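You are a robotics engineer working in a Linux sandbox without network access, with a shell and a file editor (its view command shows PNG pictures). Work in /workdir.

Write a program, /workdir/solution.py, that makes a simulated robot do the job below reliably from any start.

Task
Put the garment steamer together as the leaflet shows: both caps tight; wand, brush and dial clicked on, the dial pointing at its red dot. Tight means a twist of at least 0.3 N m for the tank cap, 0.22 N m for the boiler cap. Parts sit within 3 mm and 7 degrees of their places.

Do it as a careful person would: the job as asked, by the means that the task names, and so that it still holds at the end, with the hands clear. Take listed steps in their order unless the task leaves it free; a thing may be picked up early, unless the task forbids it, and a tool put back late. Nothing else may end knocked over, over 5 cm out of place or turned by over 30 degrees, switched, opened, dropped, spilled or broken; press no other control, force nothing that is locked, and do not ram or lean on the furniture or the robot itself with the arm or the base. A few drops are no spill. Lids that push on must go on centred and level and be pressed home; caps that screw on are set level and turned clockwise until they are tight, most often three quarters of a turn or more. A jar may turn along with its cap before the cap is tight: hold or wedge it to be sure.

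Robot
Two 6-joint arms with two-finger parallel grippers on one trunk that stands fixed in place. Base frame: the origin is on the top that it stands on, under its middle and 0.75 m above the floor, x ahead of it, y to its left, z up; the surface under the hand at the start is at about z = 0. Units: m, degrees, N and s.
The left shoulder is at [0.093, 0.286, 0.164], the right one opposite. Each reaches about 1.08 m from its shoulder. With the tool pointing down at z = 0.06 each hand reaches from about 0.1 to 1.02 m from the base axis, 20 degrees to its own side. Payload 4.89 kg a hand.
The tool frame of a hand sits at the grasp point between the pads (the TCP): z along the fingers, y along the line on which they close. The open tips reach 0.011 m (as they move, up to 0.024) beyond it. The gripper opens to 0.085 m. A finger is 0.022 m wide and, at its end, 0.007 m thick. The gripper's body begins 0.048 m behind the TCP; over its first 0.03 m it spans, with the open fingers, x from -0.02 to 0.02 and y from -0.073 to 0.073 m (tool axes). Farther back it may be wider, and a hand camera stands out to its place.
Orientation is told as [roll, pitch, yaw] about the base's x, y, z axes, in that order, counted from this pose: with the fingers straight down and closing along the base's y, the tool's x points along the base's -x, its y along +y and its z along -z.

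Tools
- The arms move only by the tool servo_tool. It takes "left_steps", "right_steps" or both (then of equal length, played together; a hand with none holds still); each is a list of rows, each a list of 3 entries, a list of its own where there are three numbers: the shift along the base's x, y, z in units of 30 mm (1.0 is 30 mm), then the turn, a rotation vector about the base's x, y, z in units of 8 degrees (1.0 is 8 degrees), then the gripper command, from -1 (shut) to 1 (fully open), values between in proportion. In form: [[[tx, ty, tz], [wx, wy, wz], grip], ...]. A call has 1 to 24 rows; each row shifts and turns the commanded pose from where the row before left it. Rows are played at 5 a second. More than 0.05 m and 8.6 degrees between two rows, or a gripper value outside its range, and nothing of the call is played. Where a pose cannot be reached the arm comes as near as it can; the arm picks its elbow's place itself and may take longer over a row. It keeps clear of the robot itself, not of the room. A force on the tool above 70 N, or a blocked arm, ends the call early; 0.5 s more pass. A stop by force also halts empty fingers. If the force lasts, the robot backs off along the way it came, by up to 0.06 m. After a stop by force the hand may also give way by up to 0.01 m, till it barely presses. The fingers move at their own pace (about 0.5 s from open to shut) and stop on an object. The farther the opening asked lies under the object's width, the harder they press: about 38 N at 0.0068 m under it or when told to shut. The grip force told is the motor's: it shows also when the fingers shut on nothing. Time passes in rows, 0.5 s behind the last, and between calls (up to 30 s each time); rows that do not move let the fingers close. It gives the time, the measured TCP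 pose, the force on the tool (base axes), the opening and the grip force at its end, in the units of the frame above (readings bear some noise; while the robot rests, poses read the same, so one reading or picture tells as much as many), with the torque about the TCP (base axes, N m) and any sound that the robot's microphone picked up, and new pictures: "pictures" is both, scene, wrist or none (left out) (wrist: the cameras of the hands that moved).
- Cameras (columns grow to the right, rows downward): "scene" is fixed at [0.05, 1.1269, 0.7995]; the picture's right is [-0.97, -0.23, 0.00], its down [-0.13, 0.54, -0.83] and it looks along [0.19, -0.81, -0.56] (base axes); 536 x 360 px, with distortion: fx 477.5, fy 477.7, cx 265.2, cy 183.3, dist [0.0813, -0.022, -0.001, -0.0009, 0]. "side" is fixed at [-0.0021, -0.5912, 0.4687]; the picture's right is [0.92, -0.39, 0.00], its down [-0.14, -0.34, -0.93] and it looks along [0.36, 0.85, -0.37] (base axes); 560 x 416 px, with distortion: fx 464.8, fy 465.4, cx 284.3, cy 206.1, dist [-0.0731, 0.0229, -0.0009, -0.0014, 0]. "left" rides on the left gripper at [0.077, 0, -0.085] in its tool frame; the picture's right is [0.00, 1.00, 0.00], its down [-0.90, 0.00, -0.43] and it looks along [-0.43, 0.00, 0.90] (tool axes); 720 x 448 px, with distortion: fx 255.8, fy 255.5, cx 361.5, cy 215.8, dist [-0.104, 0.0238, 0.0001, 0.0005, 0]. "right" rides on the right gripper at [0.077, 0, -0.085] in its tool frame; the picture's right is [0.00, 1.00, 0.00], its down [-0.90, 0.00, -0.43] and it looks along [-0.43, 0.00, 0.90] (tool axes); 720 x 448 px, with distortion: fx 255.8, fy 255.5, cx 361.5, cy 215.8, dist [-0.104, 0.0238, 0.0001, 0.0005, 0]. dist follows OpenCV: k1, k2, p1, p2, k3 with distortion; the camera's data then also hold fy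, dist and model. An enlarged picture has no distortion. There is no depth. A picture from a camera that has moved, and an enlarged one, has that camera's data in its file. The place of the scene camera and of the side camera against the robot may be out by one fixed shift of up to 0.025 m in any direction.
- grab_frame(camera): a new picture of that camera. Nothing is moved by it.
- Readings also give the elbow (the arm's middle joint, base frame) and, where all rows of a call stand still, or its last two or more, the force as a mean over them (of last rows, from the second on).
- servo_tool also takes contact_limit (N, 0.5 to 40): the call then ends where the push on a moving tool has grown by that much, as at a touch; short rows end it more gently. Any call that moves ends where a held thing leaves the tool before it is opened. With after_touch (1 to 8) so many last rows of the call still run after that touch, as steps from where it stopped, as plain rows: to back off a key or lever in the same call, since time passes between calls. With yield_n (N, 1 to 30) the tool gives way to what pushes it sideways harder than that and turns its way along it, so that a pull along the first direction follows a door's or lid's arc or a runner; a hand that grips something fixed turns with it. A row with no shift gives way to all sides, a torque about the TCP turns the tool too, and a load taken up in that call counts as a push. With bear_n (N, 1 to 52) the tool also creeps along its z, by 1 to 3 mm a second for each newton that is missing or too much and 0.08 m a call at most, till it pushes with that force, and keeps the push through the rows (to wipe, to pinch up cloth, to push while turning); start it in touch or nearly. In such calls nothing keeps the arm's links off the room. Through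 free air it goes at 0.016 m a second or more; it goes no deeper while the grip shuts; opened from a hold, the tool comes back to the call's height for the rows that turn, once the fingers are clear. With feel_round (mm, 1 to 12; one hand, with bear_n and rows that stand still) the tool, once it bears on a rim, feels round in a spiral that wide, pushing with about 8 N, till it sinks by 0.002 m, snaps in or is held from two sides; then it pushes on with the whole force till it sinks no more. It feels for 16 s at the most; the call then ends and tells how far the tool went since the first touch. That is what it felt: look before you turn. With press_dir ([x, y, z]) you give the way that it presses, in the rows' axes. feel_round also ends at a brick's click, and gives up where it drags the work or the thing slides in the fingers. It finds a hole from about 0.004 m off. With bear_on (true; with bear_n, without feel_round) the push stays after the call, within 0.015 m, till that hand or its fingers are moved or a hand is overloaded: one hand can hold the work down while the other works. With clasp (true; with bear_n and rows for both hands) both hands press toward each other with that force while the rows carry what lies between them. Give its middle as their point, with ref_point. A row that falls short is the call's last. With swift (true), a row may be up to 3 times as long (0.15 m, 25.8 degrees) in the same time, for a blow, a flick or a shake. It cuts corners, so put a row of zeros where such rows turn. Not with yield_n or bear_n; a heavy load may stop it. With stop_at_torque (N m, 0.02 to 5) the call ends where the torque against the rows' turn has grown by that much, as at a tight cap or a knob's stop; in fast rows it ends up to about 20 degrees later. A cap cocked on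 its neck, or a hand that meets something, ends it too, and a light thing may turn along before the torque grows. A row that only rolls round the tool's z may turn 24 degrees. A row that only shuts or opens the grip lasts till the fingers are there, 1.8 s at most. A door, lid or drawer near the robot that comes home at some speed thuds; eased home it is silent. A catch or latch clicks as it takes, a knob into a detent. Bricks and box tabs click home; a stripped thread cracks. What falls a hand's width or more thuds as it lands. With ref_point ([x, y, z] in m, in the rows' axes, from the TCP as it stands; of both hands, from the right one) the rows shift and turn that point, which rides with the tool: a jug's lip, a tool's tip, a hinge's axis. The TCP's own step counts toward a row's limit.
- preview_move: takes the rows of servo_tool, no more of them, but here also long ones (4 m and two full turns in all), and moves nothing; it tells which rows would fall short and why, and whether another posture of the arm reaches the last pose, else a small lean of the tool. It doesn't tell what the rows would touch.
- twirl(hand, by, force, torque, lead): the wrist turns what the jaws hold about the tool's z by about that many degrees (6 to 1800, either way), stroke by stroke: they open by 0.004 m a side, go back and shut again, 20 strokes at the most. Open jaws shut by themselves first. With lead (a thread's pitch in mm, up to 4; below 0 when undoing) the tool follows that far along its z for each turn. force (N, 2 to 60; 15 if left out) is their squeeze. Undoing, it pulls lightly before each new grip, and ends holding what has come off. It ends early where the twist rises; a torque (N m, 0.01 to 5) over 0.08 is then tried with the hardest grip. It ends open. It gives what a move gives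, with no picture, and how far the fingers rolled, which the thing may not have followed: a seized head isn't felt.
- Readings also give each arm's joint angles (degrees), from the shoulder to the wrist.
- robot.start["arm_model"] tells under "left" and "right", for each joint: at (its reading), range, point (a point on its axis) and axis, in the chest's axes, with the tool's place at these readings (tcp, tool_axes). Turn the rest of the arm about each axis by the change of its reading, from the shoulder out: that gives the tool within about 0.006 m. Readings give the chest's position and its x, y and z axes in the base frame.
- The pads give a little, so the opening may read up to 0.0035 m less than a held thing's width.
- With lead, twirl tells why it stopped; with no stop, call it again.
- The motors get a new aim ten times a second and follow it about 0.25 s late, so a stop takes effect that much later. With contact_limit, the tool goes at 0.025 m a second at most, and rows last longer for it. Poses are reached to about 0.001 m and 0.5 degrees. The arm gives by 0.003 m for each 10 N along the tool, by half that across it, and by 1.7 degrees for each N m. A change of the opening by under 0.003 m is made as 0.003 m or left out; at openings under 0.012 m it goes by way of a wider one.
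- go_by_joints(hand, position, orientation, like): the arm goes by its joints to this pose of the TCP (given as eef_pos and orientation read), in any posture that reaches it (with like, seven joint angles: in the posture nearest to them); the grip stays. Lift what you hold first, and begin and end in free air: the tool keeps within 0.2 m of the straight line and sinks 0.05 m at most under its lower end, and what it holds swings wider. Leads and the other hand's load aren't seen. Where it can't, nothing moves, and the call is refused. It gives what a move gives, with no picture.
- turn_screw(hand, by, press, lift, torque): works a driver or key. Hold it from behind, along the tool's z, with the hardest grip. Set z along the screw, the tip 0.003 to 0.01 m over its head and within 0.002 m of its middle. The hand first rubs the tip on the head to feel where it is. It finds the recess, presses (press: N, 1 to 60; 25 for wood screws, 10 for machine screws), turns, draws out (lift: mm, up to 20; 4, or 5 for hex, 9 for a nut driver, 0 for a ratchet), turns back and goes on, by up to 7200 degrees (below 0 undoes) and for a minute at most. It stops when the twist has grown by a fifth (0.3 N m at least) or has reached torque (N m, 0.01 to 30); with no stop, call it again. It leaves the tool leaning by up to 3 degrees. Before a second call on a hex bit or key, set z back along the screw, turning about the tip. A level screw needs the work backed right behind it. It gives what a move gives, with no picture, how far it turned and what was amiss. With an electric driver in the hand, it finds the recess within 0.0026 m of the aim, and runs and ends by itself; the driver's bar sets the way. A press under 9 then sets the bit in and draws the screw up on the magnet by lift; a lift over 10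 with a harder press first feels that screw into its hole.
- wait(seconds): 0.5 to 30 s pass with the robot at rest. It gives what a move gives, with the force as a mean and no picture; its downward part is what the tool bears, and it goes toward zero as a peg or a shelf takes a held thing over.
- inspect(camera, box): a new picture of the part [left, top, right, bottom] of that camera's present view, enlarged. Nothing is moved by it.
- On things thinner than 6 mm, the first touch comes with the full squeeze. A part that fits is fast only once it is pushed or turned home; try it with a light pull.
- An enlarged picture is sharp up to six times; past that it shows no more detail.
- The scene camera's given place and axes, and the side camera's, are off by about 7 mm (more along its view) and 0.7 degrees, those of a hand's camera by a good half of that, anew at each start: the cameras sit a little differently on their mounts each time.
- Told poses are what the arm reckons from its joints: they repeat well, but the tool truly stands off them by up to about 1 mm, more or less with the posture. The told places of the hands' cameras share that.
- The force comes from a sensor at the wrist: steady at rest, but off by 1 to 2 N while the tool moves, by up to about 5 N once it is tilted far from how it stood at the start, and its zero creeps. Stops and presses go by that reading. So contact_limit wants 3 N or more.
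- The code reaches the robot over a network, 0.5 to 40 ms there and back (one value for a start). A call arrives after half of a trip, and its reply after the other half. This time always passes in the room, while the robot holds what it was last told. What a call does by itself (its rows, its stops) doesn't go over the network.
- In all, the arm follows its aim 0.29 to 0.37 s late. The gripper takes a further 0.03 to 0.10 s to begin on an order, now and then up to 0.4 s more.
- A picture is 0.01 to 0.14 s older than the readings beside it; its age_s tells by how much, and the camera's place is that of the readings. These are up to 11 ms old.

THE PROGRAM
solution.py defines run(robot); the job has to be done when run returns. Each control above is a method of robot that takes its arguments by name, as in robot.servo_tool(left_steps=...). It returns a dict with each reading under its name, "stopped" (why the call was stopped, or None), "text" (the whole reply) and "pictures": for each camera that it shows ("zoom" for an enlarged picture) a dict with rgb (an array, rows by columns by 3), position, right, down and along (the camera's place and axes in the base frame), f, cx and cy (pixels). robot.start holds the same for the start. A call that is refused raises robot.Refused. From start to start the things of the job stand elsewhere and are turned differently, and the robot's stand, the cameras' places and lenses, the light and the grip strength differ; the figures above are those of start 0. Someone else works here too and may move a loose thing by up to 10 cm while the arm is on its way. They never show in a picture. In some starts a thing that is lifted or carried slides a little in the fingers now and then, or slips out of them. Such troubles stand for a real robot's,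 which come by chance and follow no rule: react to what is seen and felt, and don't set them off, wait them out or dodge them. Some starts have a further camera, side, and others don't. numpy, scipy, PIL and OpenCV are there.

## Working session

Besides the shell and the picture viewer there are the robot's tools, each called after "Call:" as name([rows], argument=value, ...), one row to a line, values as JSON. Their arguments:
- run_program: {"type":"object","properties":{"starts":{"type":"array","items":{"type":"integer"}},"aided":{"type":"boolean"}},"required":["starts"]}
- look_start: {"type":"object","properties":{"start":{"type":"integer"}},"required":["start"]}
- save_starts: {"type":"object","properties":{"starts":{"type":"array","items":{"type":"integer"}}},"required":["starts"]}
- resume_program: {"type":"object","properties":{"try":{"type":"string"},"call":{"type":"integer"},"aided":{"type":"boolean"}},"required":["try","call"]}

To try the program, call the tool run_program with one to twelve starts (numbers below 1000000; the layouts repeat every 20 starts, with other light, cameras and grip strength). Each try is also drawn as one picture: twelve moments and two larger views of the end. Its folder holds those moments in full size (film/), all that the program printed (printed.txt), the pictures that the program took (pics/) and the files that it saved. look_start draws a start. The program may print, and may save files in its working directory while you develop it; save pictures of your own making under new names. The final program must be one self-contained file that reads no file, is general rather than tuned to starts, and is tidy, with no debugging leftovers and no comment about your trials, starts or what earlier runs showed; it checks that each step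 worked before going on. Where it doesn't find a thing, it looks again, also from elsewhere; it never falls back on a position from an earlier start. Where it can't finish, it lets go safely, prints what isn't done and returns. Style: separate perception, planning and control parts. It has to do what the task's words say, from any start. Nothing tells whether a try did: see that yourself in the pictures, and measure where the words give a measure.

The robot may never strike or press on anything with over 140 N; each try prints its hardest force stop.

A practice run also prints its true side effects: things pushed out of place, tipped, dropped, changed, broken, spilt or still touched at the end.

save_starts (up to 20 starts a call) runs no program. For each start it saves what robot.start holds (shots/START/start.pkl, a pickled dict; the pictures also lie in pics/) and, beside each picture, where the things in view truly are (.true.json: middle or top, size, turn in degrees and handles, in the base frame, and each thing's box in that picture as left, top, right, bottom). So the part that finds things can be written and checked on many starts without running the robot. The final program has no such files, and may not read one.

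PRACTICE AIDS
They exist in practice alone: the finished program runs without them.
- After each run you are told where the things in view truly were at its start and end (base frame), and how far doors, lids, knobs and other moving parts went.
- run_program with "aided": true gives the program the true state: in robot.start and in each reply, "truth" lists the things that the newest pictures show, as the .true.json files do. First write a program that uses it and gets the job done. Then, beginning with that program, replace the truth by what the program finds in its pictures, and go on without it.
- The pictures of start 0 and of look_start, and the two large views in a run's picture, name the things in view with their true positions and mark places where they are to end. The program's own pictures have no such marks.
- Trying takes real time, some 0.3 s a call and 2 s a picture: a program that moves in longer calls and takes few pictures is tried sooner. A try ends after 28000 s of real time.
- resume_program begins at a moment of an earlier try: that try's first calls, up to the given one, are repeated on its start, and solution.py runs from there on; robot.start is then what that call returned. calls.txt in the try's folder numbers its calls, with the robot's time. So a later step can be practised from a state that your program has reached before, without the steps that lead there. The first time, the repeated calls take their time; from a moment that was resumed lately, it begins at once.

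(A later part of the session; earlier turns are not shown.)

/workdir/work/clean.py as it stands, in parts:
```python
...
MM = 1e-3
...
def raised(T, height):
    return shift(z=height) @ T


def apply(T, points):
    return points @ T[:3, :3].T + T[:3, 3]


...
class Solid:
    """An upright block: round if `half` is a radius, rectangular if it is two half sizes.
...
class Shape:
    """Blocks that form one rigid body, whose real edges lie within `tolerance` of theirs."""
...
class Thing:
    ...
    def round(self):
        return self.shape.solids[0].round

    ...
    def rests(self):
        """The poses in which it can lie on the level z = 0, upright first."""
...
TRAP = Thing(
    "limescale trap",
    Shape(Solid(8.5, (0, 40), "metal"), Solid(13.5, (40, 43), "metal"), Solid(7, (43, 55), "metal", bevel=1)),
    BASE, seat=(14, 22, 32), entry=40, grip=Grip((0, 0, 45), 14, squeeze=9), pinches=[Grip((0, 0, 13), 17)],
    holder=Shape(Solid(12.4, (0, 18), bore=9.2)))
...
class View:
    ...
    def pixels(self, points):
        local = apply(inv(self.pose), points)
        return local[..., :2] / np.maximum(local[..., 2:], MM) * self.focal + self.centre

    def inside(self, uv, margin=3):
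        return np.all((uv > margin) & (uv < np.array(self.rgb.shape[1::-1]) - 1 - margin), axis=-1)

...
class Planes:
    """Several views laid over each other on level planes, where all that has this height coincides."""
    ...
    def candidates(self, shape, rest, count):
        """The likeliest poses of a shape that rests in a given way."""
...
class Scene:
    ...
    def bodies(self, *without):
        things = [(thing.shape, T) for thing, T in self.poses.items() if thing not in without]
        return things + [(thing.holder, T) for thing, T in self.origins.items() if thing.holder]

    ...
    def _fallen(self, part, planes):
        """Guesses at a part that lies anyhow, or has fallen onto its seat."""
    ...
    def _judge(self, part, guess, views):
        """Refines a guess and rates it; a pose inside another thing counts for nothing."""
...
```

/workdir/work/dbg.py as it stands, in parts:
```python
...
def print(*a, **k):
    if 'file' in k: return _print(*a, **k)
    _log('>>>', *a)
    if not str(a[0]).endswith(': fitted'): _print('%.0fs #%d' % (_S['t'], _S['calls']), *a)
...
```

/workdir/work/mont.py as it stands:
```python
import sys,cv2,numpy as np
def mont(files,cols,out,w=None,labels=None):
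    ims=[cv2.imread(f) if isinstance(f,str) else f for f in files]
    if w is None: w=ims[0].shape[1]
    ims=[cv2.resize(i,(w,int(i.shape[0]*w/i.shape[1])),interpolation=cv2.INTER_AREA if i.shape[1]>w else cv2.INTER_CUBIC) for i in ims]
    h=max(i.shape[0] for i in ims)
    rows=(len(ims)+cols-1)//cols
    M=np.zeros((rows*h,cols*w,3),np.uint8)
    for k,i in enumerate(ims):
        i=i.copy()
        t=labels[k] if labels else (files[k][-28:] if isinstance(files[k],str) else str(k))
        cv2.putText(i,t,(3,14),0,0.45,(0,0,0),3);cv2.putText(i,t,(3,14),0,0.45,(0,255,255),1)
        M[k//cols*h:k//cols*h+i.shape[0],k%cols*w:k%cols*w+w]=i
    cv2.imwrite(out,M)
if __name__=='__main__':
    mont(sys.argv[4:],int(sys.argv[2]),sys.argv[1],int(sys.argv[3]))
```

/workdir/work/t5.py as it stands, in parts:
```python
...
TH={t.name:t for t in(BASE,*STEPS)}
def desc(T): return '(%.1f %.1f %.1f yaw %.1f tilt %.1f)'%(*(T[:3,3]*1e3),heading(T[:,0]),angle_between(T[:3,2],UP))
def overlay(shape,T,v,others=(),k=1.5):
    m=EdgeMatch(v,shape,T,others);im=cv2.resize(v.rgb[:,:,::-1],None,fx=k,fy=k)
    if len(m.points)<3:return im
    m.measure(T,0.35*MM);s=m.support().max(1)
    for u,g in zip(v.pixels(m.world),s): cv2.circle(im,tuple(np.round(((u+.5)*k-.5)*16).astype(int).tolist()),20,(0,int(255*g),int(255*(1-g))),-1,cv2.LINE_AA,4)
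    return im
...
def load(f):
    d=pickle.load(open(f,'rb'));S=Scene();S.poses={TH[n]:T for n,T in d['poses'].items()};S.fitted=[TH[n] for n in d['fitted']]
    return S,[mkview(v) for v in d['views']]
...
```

Call:
run_program(starts=[101,102,103,104,105,106], aided=true)

```text
start 101: the program ran to its end; ended at 596 s after 314 calls; force stops 0; side effects: none; picture: runs/029_start101/film.png
truly, at the start (base frame, m): steamer base middle [0.322, 0.104, 0.036], turned 71.0 degrees; limescale trap middle [0.245, 0.328, 0.032], turned -90.0 degrees; seal ring middle [0.221, -0.084, 0.008], turned -92.0 degrees; water tank middle [0.415, 0.3, 0.045], turned -90.0 degrees; filter cartridge middle [0.33, 0.326, 0.039], turned -90.0 degrees; boiler cap middle [0.293, -0.086, 0.022], turned -92.0 degrees; steam dial middle [0.211, 0.282, 0.012], turned -140.0 degrees; tank cap middle [0.285, 0.28, 0.02], turned -90.0 degrees; steam wand middle [0.429, -0.089, 0.072], turned -92.0 degrees; fabric brush middle [0.361, -0.088, 0.013], turned -92.0 degrees; front flap middle [0.57, 0.533, 0.295], turned to 0.0 degrees (shut 0.0, open 90.0); front flap middle [0.572, 0.537, 0.211], turned to 0.0 degrees (shut 0.0, open 90.0); front flap middle [0.575, 0.523, 0.379], turned to 0.0 degrees (shut 0.0, open 90.0); steamer leaflet middle [0.69, 0.108, 0.3], turned -90.0 degrees; front flap middle [0.578, 0.54, 0.127], turned to 0.0 degrees (shut 0.0, open 90.0); front flap middle [0.569, 0.506, 0.462], turned to 0.0 degrees (shut 0.0, open 90.0)
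truly, at the end (base frame, m): steamer base middle [0.32, 0.104, 0.036], turned 69.0 degrees; limescale trap middle [0.305, 0.124, 0.06], turned -108.0 degrees; seal ring middle [0.305, 0.125, 0.054], turned -71.0 degrees; water tank middle [0.299, 0.048, 0.091], turned 70.0 degrees; filter cartridge middle [0.3, 0.048, 0.112], turned -100.0 degrees; boiler cap middle [0.305, 0.125, 0.075], turned 92.0 degrees; steam dial middle [0.364, 0.135, 0.059], turned 70.0 degrees; tank cap middle [0.299, 0.048, 0.137], turned 32.0 degrees; steam wand middle [0.326, 0.181, 0.118], turned 69.0 degrees; fabric brush middle [0.566, -0.092, 0.009], turned 115.0 degrees; dust flap middle [0.73, -0.003, 0.132], turned to 0.0 degrees (shut 0.0, open 60.0); front flap middle [0.579, 0.165, 0.127], turned to 0.0 degrees (shut 0.0, open 90.0); ribbon middle [0.661, -0.075, 0.001], its own corners [[0.726, -0.046, 0.001], [0.725, -0.097, 0.001], [0.72, -0.115, 0.001], [0.728, -0.064, 0.001]], 100% lying open; steamer leaflet middle [0.69, 0.108, 0.3], turned -90.0 degrees; front flap middle [0.573, 0.166, 0.043], turned to 0.0 degrees (shut 0.0, open 90.0); wand tray middle [0.329, -0.087, 0.011], turned -92.0 degrees
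truly, parts that move: front flap turns from 0 (shut) to 90 (open) degrees: 0 at the start, 0 to 0 on the way, 0 at the end; front flap turns from 0 (shut) to 90 (open) degrees: 0 at the start, 0 to 0 on the way, 0 at the end; front flap turns from 0 (shut) to 90 (open) degrees: 0 at the start, 0 to 0 on the way, 0 at the end; front flap turns from 0 (shut) to 90 (open) degrees: 0 at the start, 0 to 0 on the way, 0 at the end; front flap turns from 0 (shut) to 90 (open) degrees: 0 at the start, 0 to 0 on the way, 0 at the end; front flap turns from 0 (shut) to 90 (open) degrees: 0 at the start, 0 to 0 on the way, 0 at the end; front flap turns from 0 (shut) to 90 (open) degrees: 0 at the start, 0 to 0 on the way, 0 at the end; front flap turns from 0 (shut) to 90 (open) degrees: 0 at the start, 0 to 0 on the way, 0 at the end
70s #41 DROPPED limescale trap (239.3 220.7 47.0 yaw -3.2 tilt 0.1)
70s #41 limescale trap: it is not properly in the fingers
531s #283 DROPPED brush (329.4 2.9 202.2 yaw 172.6 tilt 0.2)
531s #283 brush: it is not properly in the fingers
575s #300 brush: it cannot be reached
579s #303 brush: it cannot be reached
583s #306 brush: it cannot be reached
588s #309 brush: it cannot be reached
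592s #312 brush: it cannot be reached
594s #313 Stopped: gave up on the brush
596s #314 Not done: brush

start 102: the program ran to its end; ended at 678 s after 362 calls; force stops 0; side effects: none; picture: runs/029_start102/film.png
truly, at the start (base frame, m): steamer base middle [0.294, 0.108, 0.036], turned -108.0 degrees; limescale trap middle [0.245, 0.328, 0.032], turned -90.0 degrees; seal ring middle [0.217, -0.1, 0.008], turned -90.0 degrees; water tank middle [0.415, 0.3, 0.045], turned -90.0 degrees; filter cartridge middle [0.33, 0.326, 0.039], turned -90.0 degrees; boiler cap middle [0.289, -0.1, 0.022], turned -90.0 degrees; steam dial middle [0.211, 0.282, 0.012], turned -140.0 degrees; tank cap middle [0.285, 0.28, 0.02], turned -90.0 degrees; steam wand middle [0.425, -0.1, 0.072], turned -90.0 degrees; fabric brush middle [0.357, -0.1, 0.013], turned -90.0 degrees; steamer leaflet middle [0.69, 0.108, 0.3], turned -90.0 degrees; front flap middle [0.57, 0.533, 0.295], turned to 0.0 degrees (shut 0.0, open 90.0); front flap middle [0.575, 0.523, 0.379], turned to 0.0 degrees (shut 0.0, open 90.0); front flap middle [0.572, 0.537, 0.211], turned to 0.0 degrees (shut 0.0, open 90.0); dust flap middle [0.73, -0.003, 0.132], turned to 0.0 degrees (shut 0.0, open 60.0); front flap middle [0.569, 0.506, 0.462], turned to 0.0 degrees (shut 0.0, open 90.0)
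truly, at the end (base frame, m): steamer base middle [0.292, 0.107, 0.036], turned -113.0 degrees; limescale trap middle [0.306, 0.086, 0.06], turned -112.0 degrees; seal ring middle [0.306, 0.086, 0.054], turned -104.0 degrees; water tank middle [0.315, 0.163, 0.091], turned -112.0 degrees; filter cartridge middle [0.315, 0.162, 0.112], turned -104.0 degrees; boiler cap middle [0.306, 0.086, 0.075], turned 118.0 degrees; steam dial middle [0.246, 0.078, 0.059], turned -114.0 degrees; tank cap middle [0.315, 0.163, 0.137], turned -138.0 degrees; steam wand middle [0.283, 0.031, 0.118], turned -113.0 degrees; fabric brush middle [0.279, 0.032, 0.18], turned -113.0 degrees; wand tray middle [0.325, -0.1, 0.011], turned -90.0 degrees; front flap middle [0.579, 0.165, 0.127], turned to 0.0 degrees (shut 0.0, open 90.0); tank tray middle [0.325, 0.3, 0.012], turned -90.0 degrees; front flap middle [0.573, 0.166, 0.043], turned to 0.0 degrees (shut 0.0, open 90.0); steamer leaflet middle [0.69, 0.108, 0.3], turned -90.0 degrees; bagged grey top middle [0.279, -0.341, 0.033], turned -91.0 degrees
truly, parts that move: front flap turns from 0 (shut) to 90 (open) degrees: 0 at the start, 0 to 0 on the way, 0 at the end; front flap turns from 0 (shut) to 90 (open) degrees: 0 at the start, 0 to 0 on the way, 0 at the end; front flap turns from 0 (shut) to 90 (open) degrees: 0 at the start, 0 to 0 on the way, 0 at the end; dust flap turns from 0 (shut) to 60 (open) degrees: 0 at the start, 0 to 0 on the way, 0 at the end; front flap turns from 0 (shut) to 90 (open) degrees: 0 at the start, 0 to 0 on the way, 0 at the end; front flap turns from 0 (shut) to 90 (open) degrees: 0 at the start, 0 to 0 on the way, 0 at the end; front flap turns from 0 (shut) to 90 (open) degrees: 0 at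 the start, 0 to 0 on the way, 0 at the end; front flap turns from 0 (shut) to 90 (open) degrees: 0 at the start, 0 to 0 on the way, 0 at the end
102s #69 DROPPED seal ring (239.3 2.1 106.0 yaw 16.3 tilt 0.3)
102s #69 seal ring: it is not properly in the fingers
314s #152 DROPPED dial (189.8 38.1 74.8 yaw -111.4 tilt 0.2)
314s #152 dial: it is not properly in the fingers
678s #362 The steamer is put together.

start 103: the program ran to its end; ended at 464 s after 178 calls; force stops 0; side effects: none; picture: runs/029_start103/film.png
truly, at the start (base frame, m): steamer base middle [0.204, 0.108, 0.036], turned 23.0 degrees; limescale trap middle [0.245, 0.328, 0.032], turned -90.0 degrees; seal ring middle [0.224, -0.094, 0.008], turned -176.0 degrees; water tank middle [0.415, 0.3, 0.045], turned -90.0 degrees; filter cartridge middle [0.33, 0.326, 0.039], turned -90.0 degrees; boiler cap middle [0.291, -0.052, 0.022], turned -17.0 degrees; steam dial middle [0.211, 0.282, 0.012], turned -140.0 degrees; tank cap middle [0.285, 0.28, 0.02], turned -90.0 degrees; steam wand middle [0.433, -0.088, 0.072], turned -94.0 degrees; fabric brush middle [0.364, -0.083, 0.013], turned -94.0 degrees; front flap middle [0.57, 0.533, 0.295], turned to 0.0 degrees (shut 0.0, open 90.0); front flap middle [0.572, 0.537, 0.211], turned to 0.0 degrees (shut 0.0, open 90.0); front flap middle [0.575, 0.523, 0.379], turned to 0.0 degrees (shut 0.0, open 90.0); front flap middle [0.578, 0.54, 0.127], turned to 0.0 degrees (shut 0.0, open 90.0); steamer leaflet middle [0.69, 0.108, 0.3], turned -90.0 degrees; front flap middle [0.569, 0.506, 0.462], turned to 0.0 degrees (shut 0.0, open 90.0)
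truly, at the end (base frame, m): steamer base middle [0.204, 0.108, 0.036], turned 23.0 degrees; limescale trap middle [0.172, 0.227, 0.012], turned 82.0 degrees; seal ring middle [0.224, -0.094, 0.008], turned -176.0 degrees; water tank middle [0.415, 0.3, 0.045], turned -90.0 degrees; filter cartridge middle [0.33, 0.326, 0.039], turned -90.0 degrees; boiler cap middle [0.291, -0.052, 0.022], turned -17.0 degrees; steam dial middle [0.211, 0.282, 0.012], turned -140.0 degrees; tank cap middle [0.285, 0.28, 0.02], turned -90.0 degrees; steam wand middle [0.433, -0.088, 0.072], turned -94.0 degrees; fabric brush middle [0.364, -0.083, 0.013], turned -94.0 degrees; front flap middle [0.569, 0.506, 0.462], turned to 0.0 degrees (shut 0.0, open 90.0); front flap middle [0.575, 0.523, 0.379], turned to 0.0 degrees (shut 0.0, open 90.0); front flap middle [0.579, 0.165, 0.127], turned to 0.0 degrees (shut 0.0, open 90.0); front flap middle [0.57, 0.533, 0.295], turned to 0.0 degrees (shut 0.0, open 90.0); steamer leaflet middle [0.69, 0.108, 0.3], turned -90.0 degrees; front flap middle [0.572, 0.537, 0.211], turned to 0.0 degrees (shut 0.0, open 90.0)
truly, parts that move: front flap turns from 0 (shut) to 90 (open) degrees: 0 at the start, 0 to 0 on the way, 0 at the end; front flap turns from 0 (shut) to 90 (open) degrees: 0 at the start, 0 to 0 on the way, 0 at the end; front flap turns from 0 (shut) to 90 (open) degrees: 0 at the start, 0 to 0 on the way, 0 at the end; front flap turns from 0 (shut) to 90 (open) degrees: 0 at the start, 0 to 0 on the way, 0 at the end; front flap turns from 0 (shut) to 90 (open) degrees: 0 at the start, 0 to 0 on the way, 0 at the end; front flap turns from 0 (shut) to 90 (open) degrees: 0 at the start, 0 to 0 on the way, 0 at the end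; front flap turns from 0 (shut) to 90 (open) degrees: 0 at the start, 0 to 0 on the way, 0 at the end; dust flap turns from 0 (shut) to 60 (open) degrees: 0 at the start, 0 to 0 on the way, 0 at the end
70s #41 DROPPED limescale trap (190.1 231.4 87.5 yaw -3.2 tilt 0.0)
70s #41 limescale trap: it is not properly in the fingers
116s #68 limescale trap: the limescale trap is nowhere to be seen
192s #95 limescale trap: the limescale trap is nowhere to be seen
272s #122 limescale trap: the limescale trap is nowhere to be seen
349s #149 limescale trap: the limescale trap is nowhere to be seen
431s #176 limescale trap: the limescale trap is nowhere to be seen
463s #177 Stopped: gave up on the limescale trap
464s #178 Not done: limescale trap, seal ring, boiler cap, dial, water tank, filter, tank cap, wand, brush

start 104: the program ran to its end; ended at 642 s after 322 calls; force stops 0; side effects: none; picture: runs/029_start104/film.png
truly, at the start (base frame, m): steamer base middle [0.304, 0.106, 0.036], turned -64.0 degrees; limescale trap middle [0.245, 0.328, 0.032], turned -90.0 degrees; seal ring middle [0.225, -0.084, 0.008], turned -89.0 degrees; water tank middle [0.415, 0.3, 0.045], turned -90.0 degrees; filter cartridge middle [0.33, 0.326, 0.039], turned -90.0 degrees; boiler cap middle [0.297, -0.083, 0.022], turned -89.0 degrees; steam dial middle [0.211, 0.282, 0.012], turned -140.0 degrees; tank cap middle [0.285, 0.28, 0.02], turned -90.0 degrees; steam wand middle [0.433, -0.081, 0.072], turned -89.0 degrees; fabric brush middle [0.364, -0.082, 0.013], turned -89.0 degrees; front flap middle [0.575, 0.523, 0.379], turned to 0.0 degrees (shut 0.0, open 90.0); front flap middle [0.57, 0.533, 0.295], turned to 0.0 degrees (shut 0.0, open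 90.0); front flap middle [0.569, 0.506, 0.462], turned to 0.0 degrees (shut 0.0, open 90.0); steamer leaflet middle [0.69, 0.108, 0.3], turned -90.0 degrees; front flap middle [0.572, 0.537, 0.211], turned to 0.0 degrees (shut 0.0, open 90.0); front flap middle [0.579, 0.165, 0.127], turned to 0.0 degrees (shut 0.0, open 90.0)
truly, at the end (base frame, m): steamer base middle [0.304, 0.106, 0.036], turned -66.0 degrees; limescale trap middle [0.331, 0.102, 0.06], turned -108.0 degrees; seal ring middle [0.33, 0.102, 0.054], turned -57.0 degrees; water tank middle [0.28, 0.161, 0.091], turned -65.0 degrees; filter cartridge middle [0.28, 0.161, 0.112], turned -101.0 degrees; boiler cap middle [0.33, 0.102, 0.075], turned 72.0 degrees; steam dial middle [0.295, 0.053, 0.059], turned -66.0 degrees; tank cap middle [0.28, 0.161, 0.137], turned -139.0 degrees; steam wand middle [0.354, 0.047, 0.118], turned -66.0 degrees; fabric brush middle [0.35, 0.045, 0.18], turned -66.0 degrees; front flap middle [0.579, 0.165, 0.127], turned to 0.0 degrees (shut 0.0, open 90.0); wand tray middle [0.333, -0.082, 0.011], turned -89.0 degrees; steamer leaflet middle [0.69, 0.108, 0.3], turned -90.0 degrees; front flap middle [0.573, 0.166, 0.043], turned to 0.0 degrees (shut 0.0, open 90.0); tank tray middle [0.325, 0.3, 0.012], turned -90.0 degrees; dust flap middle [0.73, -0.003, 0.132], turned to 0.0 degrees (shut 0.0, open 60.0)
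truly, parts that move: front flap turns from 0 (shut) to 90 (open) degrees: 0 at the start, 0 to 0 on the way, 0 at the end; front flap turns from 0 (shut) to 90 (open) degrees: 0 at the start, 0 to 0 on the way, 0 at the end; front flap turns from 0 (shut) to 90 (open) degrees: 0 at the start, 0 to 0 on the way, 0 at the end; front flap turns from 0 (shut) to 90 (open) degrees: 0 at the start, 0 to 0 on the way, 0 at the end; front flap turns from 0 (shut) to 90 (open) degrees: 0 at the start, 0 to 0 on the way, 0 at the end; front flap turns from 0 (shut) to 90 (open) degrees: 0 at the start, 0 to 0 on the way, 0 at the end; front flap turns from 0 (shut) to 90 (open) degrees: 0 at the start, 0 to 0 on the way, 0 at the end; dust flap turns from 0 (shut) to 60 (open) degrees: 0 at the start, 0 to 0 on the way, 0 at the end
105s #70 DROPPED seal ring (231.4 -37.7 106.1 yaw -1.6 tilt 0.0)
105s #70 seal ring: it is not properly in the fingers
392s #201 DROPPED filter (334.4 284.8 92.1 yaw -1.1 tilt 0.1)
392s #201 filter: it is not properly in the fingers
642s #322 The steamer is put together.

start 105: the program ran to its end; ended at 468 s after 179 calls; force stops 0; side effects: none; picture: runs/029_start105/film.png
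truly, at the start (base frame, m): steamer base middle [0.242, 0.126, 0.036], turned -179.0 degrees; limescale trap middle [0.245, 0.328, 0.032], turned -90.0 degrees; seal ring middle [0.227, -0.088, 0.008], turned -93.0 degrees; water tank middle [0.415, 0.3, 0.045], turned -90.0 degrees; filter cartridge middle [0.33, 0.326, 0.039], turned -90.0 degrees; boiler cap middle [0.298, -0.075, 0.022], turned -93.0 degrees; steam dial middle [0.211, 0.282, 0.012], turned -140.0 degrees; tank cap middle [0.285, 0.28, 0.02], turned -90.0 degrees; steam wand middle [0.434, -0.097, 0.072], turned -93.0 degrees; fabric brush middle [0.366, -0.094, 0.013], turned -93.0 degrees; front flap middle [0.57, 0.533, 0.295], turned to 0.0 degrees (shut 0.0, open 90.0); front flap middle [0.575, 0.523, 0.379], turned to 0.0 degrees (shut 0.0, open 90.0); front flap middle [0.572, 0.537, 0.211], turned to 0.0 degrees (shut 0.0, open 90.0); front flap middle [0.569, 0.506, 0.462], turned to 0.0 degrees (shut 0.0, open 90.0); steamer leaflet middle [0.698, 0.104, 0.3], turned -90.0 degrees; front flap middle [0.578, 0.54, 0.127], turned to 0.0 degrees (shut 0.0, open 90.0)
truly, at the end (base frame, m): steamer base middle [0.242, 0.126, 0.036], turned -179.0 degrees; limescale trap middle [0.234, 0.291, 0.019], turned -74.0 degrees; seal ring middle [0.227, -0.088, 0.008], turned -93.0 degrees; water tank middle [0.415, 0.3, 0.045], turned -90.0 degrees; filter cartridge middle [0.33, 0.326, 0.039], turned -90.0 degrees; boiler cap middle [0.298, -0.075, 0.022], turned -93.0 degrees; steam dial middle [0.208, 0.289, 0.012], turned -141.0 degrees; tank cap middle [0.285, 0.28, 0.02], turned -90.0 degrees; steam wand middle [0.434, -0.097, 0.072], turned -93.0 degrees; fabric brush middle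 [0.366, -0.094, 0.013], turned -93.0 degrees; front flap middle [0.569, 0.506, 0.462], turned to 0.0 degrees (shut 0.0, open 90.0); front flap middle [0.575, 0.523, 0.379], turned to 0.0 degrees (shut 0.0, open 90.0); front flap middle [0.588, 0.161, 0.127], turned to 0.0 degrees (shut 0.0, open 90.0); front flap middle [0.57, 0.533, 0.295], turned to 0.0 degrees (shut 0.0, open 90.0); front flap middle [0.569, 0.498, 0.546], turned to 0.0 degrees (shut 0.0, open 90.0); steamer leaflet middle [0.698, 0.104, 0.3], turned -90.0 degrees
truly, parts that move: front flap turns from 0 (shut) to 90 (open) degrees: 0 at the start, 0 to 0 on the way, 0 at the end; front flap turns from 0 (shut) to 90 (open) degrees: 0 at the start, 0 to 0 on the way, 0 at the end; front flap turns from 0 (shut) to 90 (open) degrees: 0 at the start, 0 to 0 on the way, 0 at the end; front flap turns from 0 (shut) to 90 (open) degrees: 0 at the start, 0 to 0 on the way, 0 at the end; front flap turns from 0 (shut) to 90 (open) degrees: 0 at the start, 0 to 0 on the way, 0 at the end; front flap turns from 0 (shut) to 90 (open) degrees: 0 at the start, 0 to 0 on the way, 0 at the end; front flap turns from 0 (shut) to 90 (open) degrees: 0 at the start, 0 to 0 on the way, 0 at the end; front flap turns from 0 (shut) to 90 (open) degrees: 0 at the start, 0 to 0 on the way, 0 at the end
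69s #41 DROPPED limescale trap (222.1 260.5 86.9 yaw -2.3 tilt 0.0)
69s #41 limescale trap: it is not properly in the fingers
117s #69 limescale trap: the limescale trap is nowhere to be seen
188s #96 limescale trap: the limescale trap is nowhere to be seen
270s #123 limescale trap: the limescale trap is nowhere to be seen
351s #150 limescale trap: the limescale trap is nowhere to be seen
434s #177 limescale trap: the limescale trap is nowhere to be seen
467s #178 Stopped: gave up on the limescale trap
468s #179 Not done: limescale trap, seal ring, boiler cap, dial, water tank, filter, tank cap, wand, brush

start 106: the program ran to its end; ended at 446 s after 234 calls; force stops 0; side effects: none; picture: runs/029_start106/film.png
truly, at the start (base frame, m): steamer base middle [0.306, 0.1, 0.036], turned -57.0 degrees; limescale trap middle [0.245, 0.328, 0.032], turned -90.0 degrees; seal ring middle [0.217, -0.1, 0.008], turned -90.0 degrees; water tank middle [0.415, 0.3, 0.045], turned -90.0 degrees; filter cartridge middle [0.33, 0.326, 0.039], turned -90.0 degrees; boiler cap middle [0.289, -0.1, 0.022], turned -90.0 degrees; steam dial middle [0.211, 0.282, 0.012], turned -140.0 degrees; tank cap middle [0.285, 0.28, 0.02], turned -90.0 degrees; steam wand middle [0.425, -0.1, 0.072], turned -90.0 degrees; fabric brush middle [0.357, -0.1, 0.013], turned -90.0 degrees; front flap middle [0.575, 0.523, 0.379], turned to 0.0 degrees (shut 0.0, open 90.0); front flap middle [0.569, 0.506, 0.462], turned to 0.0 degrees (shut 0.0, open 90.0); front flap middle [0.57, 0.533, 0.295], turned to 0.0 degrees (shut 0.0, open 90.0); steamer leaflet middle [0.69, 0.108, 0.3], turned -90.0 degrees; front flap middle [0.572, 0.537, 0.211], turned to 0.0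 degrees (shut 0.0, open 90.0); front flap middle [0.569, 0.498, 0.546], turned to 0.0 degrees (shut 0.0, open 90.0)
truly, at the end (base frame, m): steamer base middle [0.306, 0.101, 0.036], turned -58.0 degrees; limescale trap middle [0.332, 0.101, 0.06], turned -108.0 degrees; seal ring middle [0.333, 0.101, 0.054], turned -63.0 degrees; water tank middle [0.274, 0.152, 0.091], turned -58.0 degrees; filter cartridge middle [0.413, 0.096, 0.015], turned 22.0 degrees; boiler cap middle [0.332, 0.1, 0.075], turned 115.0 degrees; steam dial middle [0.304, 0.047, 0.059], turned -58.0 degrees; tank cap middle [0.285, 0.28, 0.02], turned -90.0 degrees; steam wand middle [0.425, -0.1, 0.072], turned -90.0 degrees; fabric brush middle [0.357, -0.1, 0.013], turned -90.0 degrees; front flap middle [0.579, 0.165, 0.127], turned to 0.0 degrees (shut 0.0, open 90.0); front flap middle [0.573, 0.166, 0.043], turned to 0.0 degrees (shut 0.0, open 90.0); steamer leaflet middle [0.69, 0.108, 0.3], turned -90.0 degrees; mailer box lid middle [0.728, 0.164, 0.166], turned to -0.0 degrees (shut 0.0, open 112.0); mailer box middle [0.727, 0.164, 0.126], turned -90.0 degrees; mailer box lid middle [0.721, 0.166, 0.082], turned to -0.0 degrees (shut 0.0, open 112.0)
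truly, parts that move: front flap turns from 0 (shut) to 90 (open) degrees: 0 at the start, 0 to 0 on the way, 0 at the end; front flap turns from 0 (shut) to 90 (open) degrees: 0 at the start, 0 to 0 on the way, 0 at the end; front flap turns from 0 (shut) to 90 (open) degrees: 0 at the start, 0 to 0 on the way, 0 at the end; front flap turns from 0 (shut) to 90 (open) degrees: 0 at the start, 0 to 0 on the way, 0 at the end; front flap turns from 0 (shut) to 90 (open) degrees: 0 at the start, 0 to 0 on the way, 0 at the end; front flap turns from 0 (shut) to 90 (open) degrees: 0 at the start, 0 to 0 on the way, 0 at the end; front flap turns from 0 (shut) to 90 (open) degrees: 0 at the start, 0 to 0 on the way, 0 at the end; dust flap turns from 0 (shut) to 60 (open) degrees: 0 at the start, 0 to 0 on the way, 0 at the end
102s #68 DROPPED seal ring (253.1 86.6 106.7 yaw -28.8 tilt 0.1)
102s #68 seal ring: it is not properly in the fingers
386s #203 DROPPED filter (344.0 190.3 91.7 yaw -7.6 tilt 0.4)
386s #203 filter: it is not properly in the fingers
425s #220 filter: it cannot be reached
429s #223 filter: it cannot be reached
433s #226 filter: it cannot be reached
437s #229 filter: it cannot be reached
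442s #232 filter: it cannot be reached
444s #233 Stopped: gave up on the filter
446s #234 Not done: filter, tank cap, wand, brush
```

```bash
cd /workdir; grep -h " hold \|found\|confirm.*tilt [1-9][0-9]" runs/029_start10[1246]/log.txt | grep -v "tilt 0.0)" | cut -c1-170 | head -30; grep -h " hold " runs/029_start10[16]/log.txt | tail -2; ls runs/029_start103/*.pkl runs/029_start105/*.pkl | tr '\n' ' '; cat > work/t16.py <<'EOF'
exec(open('/workdir/work/t5.py').read().split("\nif __name__")[0])
def crops(f,P,half=.05):
    S,V=load(f);ims=[]
    for v in V:
        uv=v.pixels(np.array(P))
        if v.inside(uv):
            r=int(half*v.focal[0]/np.linalg.norm(v.eye-P));im=cv2.getRectSubPix(v.rgb[:,:,::-1].copy(),(2*r,2*r),tuple(uv));ims.append(cv2.resize(im,(260,260),interpolation=cv2.INTER_CUBIC))
    return ims
if __name__=='__main__':
    rows=[]
    for f,P in eval(sys.argv[1]):
        ims=crops('/workdir/runs/'+f,P)[:7];rows.append(np.hstack(ims+[np.zeros((260,260,3),np.uint8)]*(7-len(ims))))
    cv2.imwrite('/workdir/work/m.png',np.vstack(rows))
EOF
python3 work/t16.py "[('029_start103/survey005.pkl',(.172,.227,.012)),('029_start105/survey005.pkl',(.234,.291,.019))]"; python3 work/mont.py work/m2.png 2 700 $(ls runs/029_start101/o*brush.jpg | tail -1) $(ls runs/029_start106/o*filter.jpg | tail -1)
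```

```text
 333.2 #167   found dial (355.4 -71.6 19.4 yaw -179.7 tilt 173.5) 0.36
 333.2 #167 hold dial (355.4 -71.6 19.4 yaw -179.7 tilt 173.5) None 1s
 352.4 #170 confirm dial False (355.4 -71.6 19.4 yaw -179.7 tilt 173.5) [0.28] o32 TRUE [0.191, 0.037, 0.008] yaw -111.0 tilt 0 z [0.0, 0.016] 
 155.7 #87 confirm seal ring True (232.1 -37.7 7.2 yaw -0.0 tilt 6.1) [0.78] o13 TRUE [0.232, -0.039, 0.013] yaw -92.0 tilt 13 z [0.004, 0.021] 
 160.4 #91 confirm seal ring True (232.1 -37.5 7.3 yaw 0.5 tilt 12.3) [0.79, 0.7] o14 TRUE [0.232, -0.039, 0.013] yaw -92.0 tilt 13 z [0.004, 0.021] 
 399.6 #217   found filter (378.4 100.2 12.5 yaw 174.5 tilt 86.0) 0.74
 399.6 #217 hold filter (378.4 100.2 12.5 yaw 174.5 tilt 86.0) None 0s
 424.8 #220 confirm filter True (378.9 100.4 11.1 yaw 174.2 tilt 86.0) [0.78] o49 TRUE [0.413, 0.096, 0.015] yaw 22.0 tilt 85 z [-0.005, 0.035] 
 424.8 #220 hold filter (378.9 100.4 11.1 yaw 174.2 tilt 86.0) None 0s
 427.8 #221 hold filter (378.9 100.4 11.1 yaw 174.2 tilt 86.0) None 0s
 429.0 #223 confirm filter True (379.1 100.3 11.2 yaw 174.2 tilt 86.0) [0.78] o50 TRUE [0.413, 0.096, 0.015] yaw 22.0 tilt 85 z [-0.005, 0.035] 
 429.0 #223 hold filter (379.1 100.3 11.2 yaw 174.2 tilt 86.0) None 0s
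 431.9 #224 hold filter (379.1 100.3 11.2 yaw 174.2 tilt 86.0) None 0s
 433.1 #226 confirm filter True (379.1 100.4 11.3 yaw 174.2 tilt 86.0) [0.78] o51 TRUE [0.413, 0.096, 0.015] yaw 22.0 tilt 85 z [-0.005, 0.035] 
 433.1 #226 hold filter (379.1 100.4 11.3 yaw 174.2 tilt 86.0) None 0s
 436.1 #227 hold filter (379.1 100.4 11.3 yaw 174.2 tilt 86.0) None 0s
 437.3 #229 confirm filter True (379.0 100.4 11.3 yaw 174.3 tilt 86.0) [0.78] o52 TRUE [0.413, 0.096, 0.015] yaw 22.0 tilt 85 z [-0.005, 0.035] 
 437.3 #229 hold filter (379.0 100.4 11.3 yaw 174.3 tilt 86.0) None 0s
 440.3 #230 hold filter (379.0 100.4 11.3 yaw 174.3 tilt 86.0) None 0s
 441.5 #232 confirm filter True (378.9 100.6 11.0 yaw 174.3 tilt 86.0) [0.76] o53 TRUE [0.413, 0.096, 0.015] yaw 22.0 tilt 85 z [-0.005, 0.035] 
 441.5 #232 hold filter (378.9 100.6 11.0 yaw 174.3 tilt 86.0) None 0s
 440.3 #230 hold filter (379.0 100.4 11.3 yaw 174.3 tilt 86.0) None 0s
 441.5 #232 hold filter (378.9 100.6 11.0 yaw 174.3 tilt 86.0) None 0s
runs/029_start103/c002.pkl runs/029_start103/c003.pkl runs/029_start103/state_41.pkl runs/029_start103/survey001.pkl runs/029_start103/survey004.pkl runs/029_start103/survey005.pkl runs/029_start103/survey006.pkl runs/029_start103/survey007.pkl runs/029_start103/survey008.pkl runs/029_start103/survey009.pkl runs/029_start103/survey010.pkl runs/029_start103/survey011.pkl runs/029_start103/survey012.pkl runs/029_start103/survey013.pkl runs/029_start105/c002.pkl runs/029_start105/c003.pkl runs/029_start105/state_41.pkl runs/029_start105/survey001.pkl runs/029_start105/survey004.pkl runs/029_start105/survey005.pkl runs/029_start105/survey006.pkl runs/029_start105/survey007.pkl runs/029_start105/survey008.pkl runs/029_start105/survey009.pkl runs/029_start105/survey010.pkl runs/029_start105/survey011.pkl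 runs/029_start105/survey012.pkl runs/029_start105/survey013.pkl 
```

View /workdir/work/m.png

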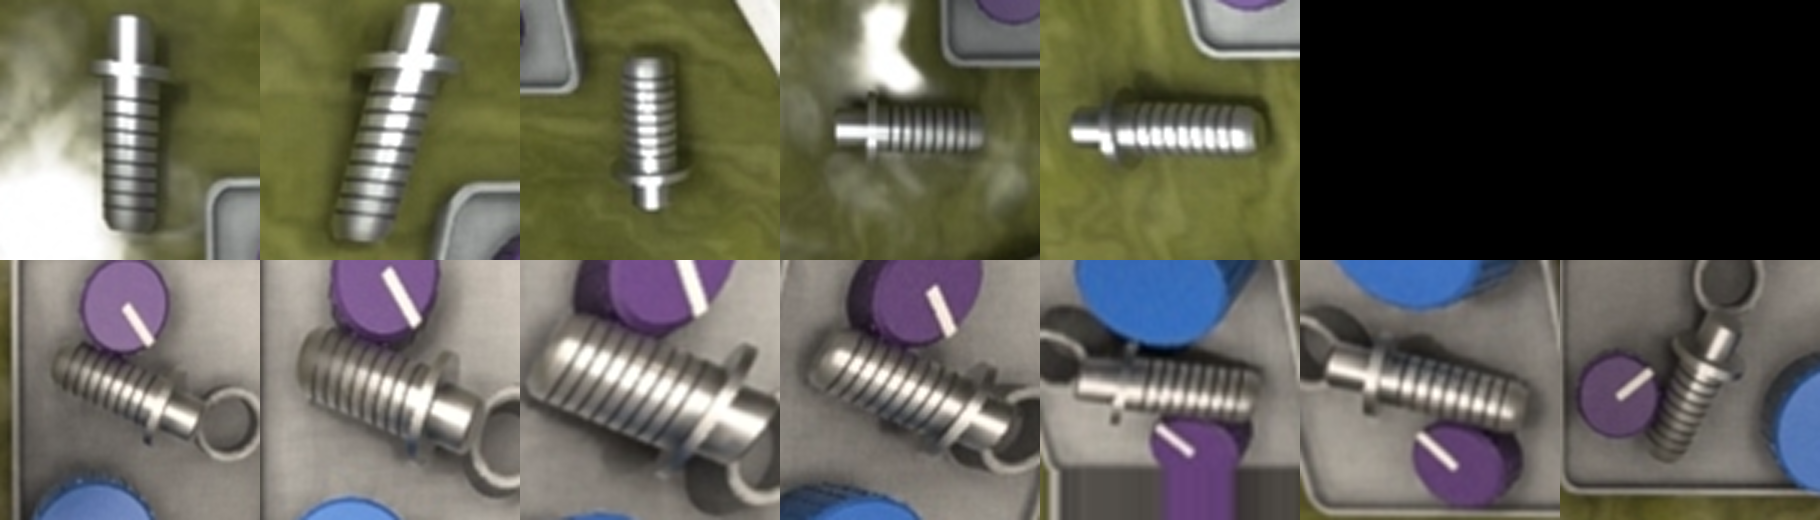

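View /workdir/work/m2.png

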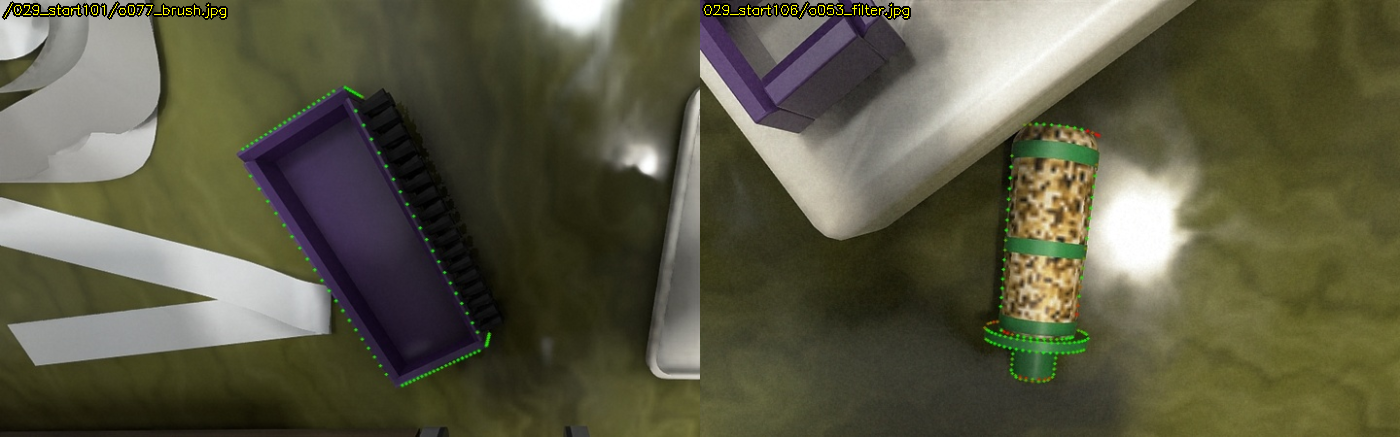

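```bash
cd /workdir; cat > work/t17.py <<'EOF'
exec(open('/workdir/work/t5.py').read().split("\nif __name__")[0])
ims=[]
for f,name,P in eval(sys.argv[1]):
    S,V=load('/workdir/runs/'+f);part=TH[name];S.poses.pop(part,None);PL=Planes(V,1.5);print(f,len(V))
    res=[]
    for g in S._fallen(part,PL):
        d=np.linalg.norm(apply(g,part.shape.middle)[:2]-P[:2]);sc,T=S._judge(part,g,V)
        if d<.03 or sc>.3: print('  d %.0f'%(d*1e3),desc(g),'->',desc(T),round(float(sc),2))
        if d<.03: res.append((sc,T))
    if res:
        T=max(res,key=lambda r:r[0])[1];k=0
        for v in V:
            uv=v.pixels(np.array(P))
            if v.inside(uv,30) and k<4: k+=1;im=overlay(part.shape,T,v,S.bodies(),4);ims.append(cv2.getRectSubPix(im,(400,400),tuple(uv*4)))
if ims: ims+=[ims[0]*0]*(-len(ims)%4);cv2.imwrite('/workdir/work/m.png',np.vstack([np.hstack(ims[i:i+4]) for i in range(0,len(ims),4)]))
EOF
python3 work/t17.py "[('029_start103/survey004.pkl','limescale trap',(.172,.227,.012)),('029_start103/survey005.pkl','limescale trap',(.172,.227,.012)),('029_start105/survey004.pkl','limescale trap',(.234,.291,.019))]"
```

```text
029_start103/survey004.pkl 6
  d 121 (244.1 324.0 58.0 yaw 180.0 tilt 180.0) -> (244.3 327.3 54.4 yaw -180.0 tilt 180.0) 0.37
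  d 100 (206.8 133.8 32.0 yaw 23.4 tilt 0.0) -> (208.0 134.4 31.7 yaw 23.4 tilt 0.0) 0.3
029_start103/survey005.pkl 12
  d 121 (242.1 326.0 58.0 yaw 180.0 tilt 180.0) -> (242.7 328.1 59.4 yaw -180.0 tilt 180.0) 0.34
  d 100 (206.8 133.8 32.0 yaw 23.4 tilt 0.0) -> (204.3 134.0 30.7 yaw 23.4 tilt 0.0) 0.3
029_start105/survey004.pkl 6
  d 26 (208.1 290.0 58.0 yaw 180.0 tilt 180.0) -> (207.3 290.5 58.0 yaw -180.0 tilt 180.0) 0.0
```

```bash
cd /workdir; cat > work/t18.py <<'EOF'
exec(open('/workdir/work/t5.py').read().split("\nif __name__")[0])
C=[('029_start103/survey004.pkl',(.172,.227,.012)),('029_start103/survey005.pkl',(.172,.227,.012)),('029_start105/survey004.pkl',(.234,.291,.019)),('029_start105/survey005.pkl',(.234,.291,.019))]
top=(Solid(13.5, (40, 43), "metal"), Solid(7, (43, 55), "metal", bevel=1))
SH=dict(plain=TRAP.shape,taper=Shape(Solid(8.5,(4,40),'metal'),Solid(8.5,(0,4),'metal',foot=6),*top),
 ribs=Shape(Solid(8.5,(4,40),'metal'),Solid(8.5,(0,4),'metal',foot=6),*[Solid(8.55,(z,z)) for z in np.arange(6,38,3.8)],*top))
for f,P in C:
    S,V=load('/workdir/runs/'+f);S.poses.pop(TRAP,None);PL=Planes(V,1.5)
    for n,sh in SH.items():
        TRAP.shape=sh;t=time.time()
        G=PL.candidates(sh,raised(TRAP.rests[2],3*MM),40)
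        hit=[(i,g) for i,g in enumerate(G) if np.linalg.norm(apply(g,sh.middle)[:2]-P[:2])<.012][:2]
        print(f,n,[(i,desc(g),round(float((r:=S._judge(TRAP,g,V))[0]),2),desc(r[1])) for i,g in hit],'%.1fs'%(time.time()-t))
EOF
python3 work/t18.py
```

```text
029_start103/survey004.pkl plain [(4, '(199.3 226.0 11.5 yaw 180.0 tilt 83.0)', 0.6, '(199.1 224.5 9.5 yaw 174.8 tilt 83.0)')] 0.5s
029_start103/survey004.pkl taper [(7, '(199.3 226.0 11.5 yaw 180.0 tilt 83.0)', 0.52, '(199.2 224.5 9.8 yaw 174.7 tilt 83.0)')] 0.4s
029_start103/survey004.pkl ribs [] 0.3s
029_start103/survey005.pkl plain [(2, '(199.3 226.0 11.5 yaw 180.0 tilt 83.0)', 0.5, '(199.0 224.7 8.7 yaw 175.3 tilt 83.0)')] 0.9s
029_start103/survey005.pkl taper [(3, '(199.3 226.0 11.5 yaw 180.0 tilt 83.0)', 0.47, '(199.0 224.8 8.9 yaw 175.4 tilt 83.0)')] 0.6s
029_start103/survey005.pkl ribs [] 0.3s
029_start105/survey004.pkl plain [(6, '(226.9 265.1 11.5 yaw 66.0 tilt 83.0)', 0.3, '(224.3 267.0 10.0 yaw 65.1 tilt 83.0)')] 0.6s
029_start105/survey004.pkl taper [(5, '(224.3 262.4 11.5 yaw 60.0 tilt 83.0)', 0.32, '(221.6 264.2 11.1 yaw 60.0 tilt 83.0)')] 0.5s
029_start105/survey004.pkl ribs [] 0.3s
029_start105/survey005.pkl plain [(5, '(226.9 265.1 11.5 yaw 66.0 tilt 83.0)', 0.58, '(224.5 267.1 10.4 yaw 67.1 tilt 72.2)')] 1.0s
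029_start105/survey005.pkl taper [(2, '(227.6 262.0 11.5 yaw 72.0 tilt 83.0)', 0.55, '(224.6 266.7 11.0 yaw 67.6 tilt 73.1)')] 0.8s
029_start105/survey005.pkl ribs [] 0.3s
```

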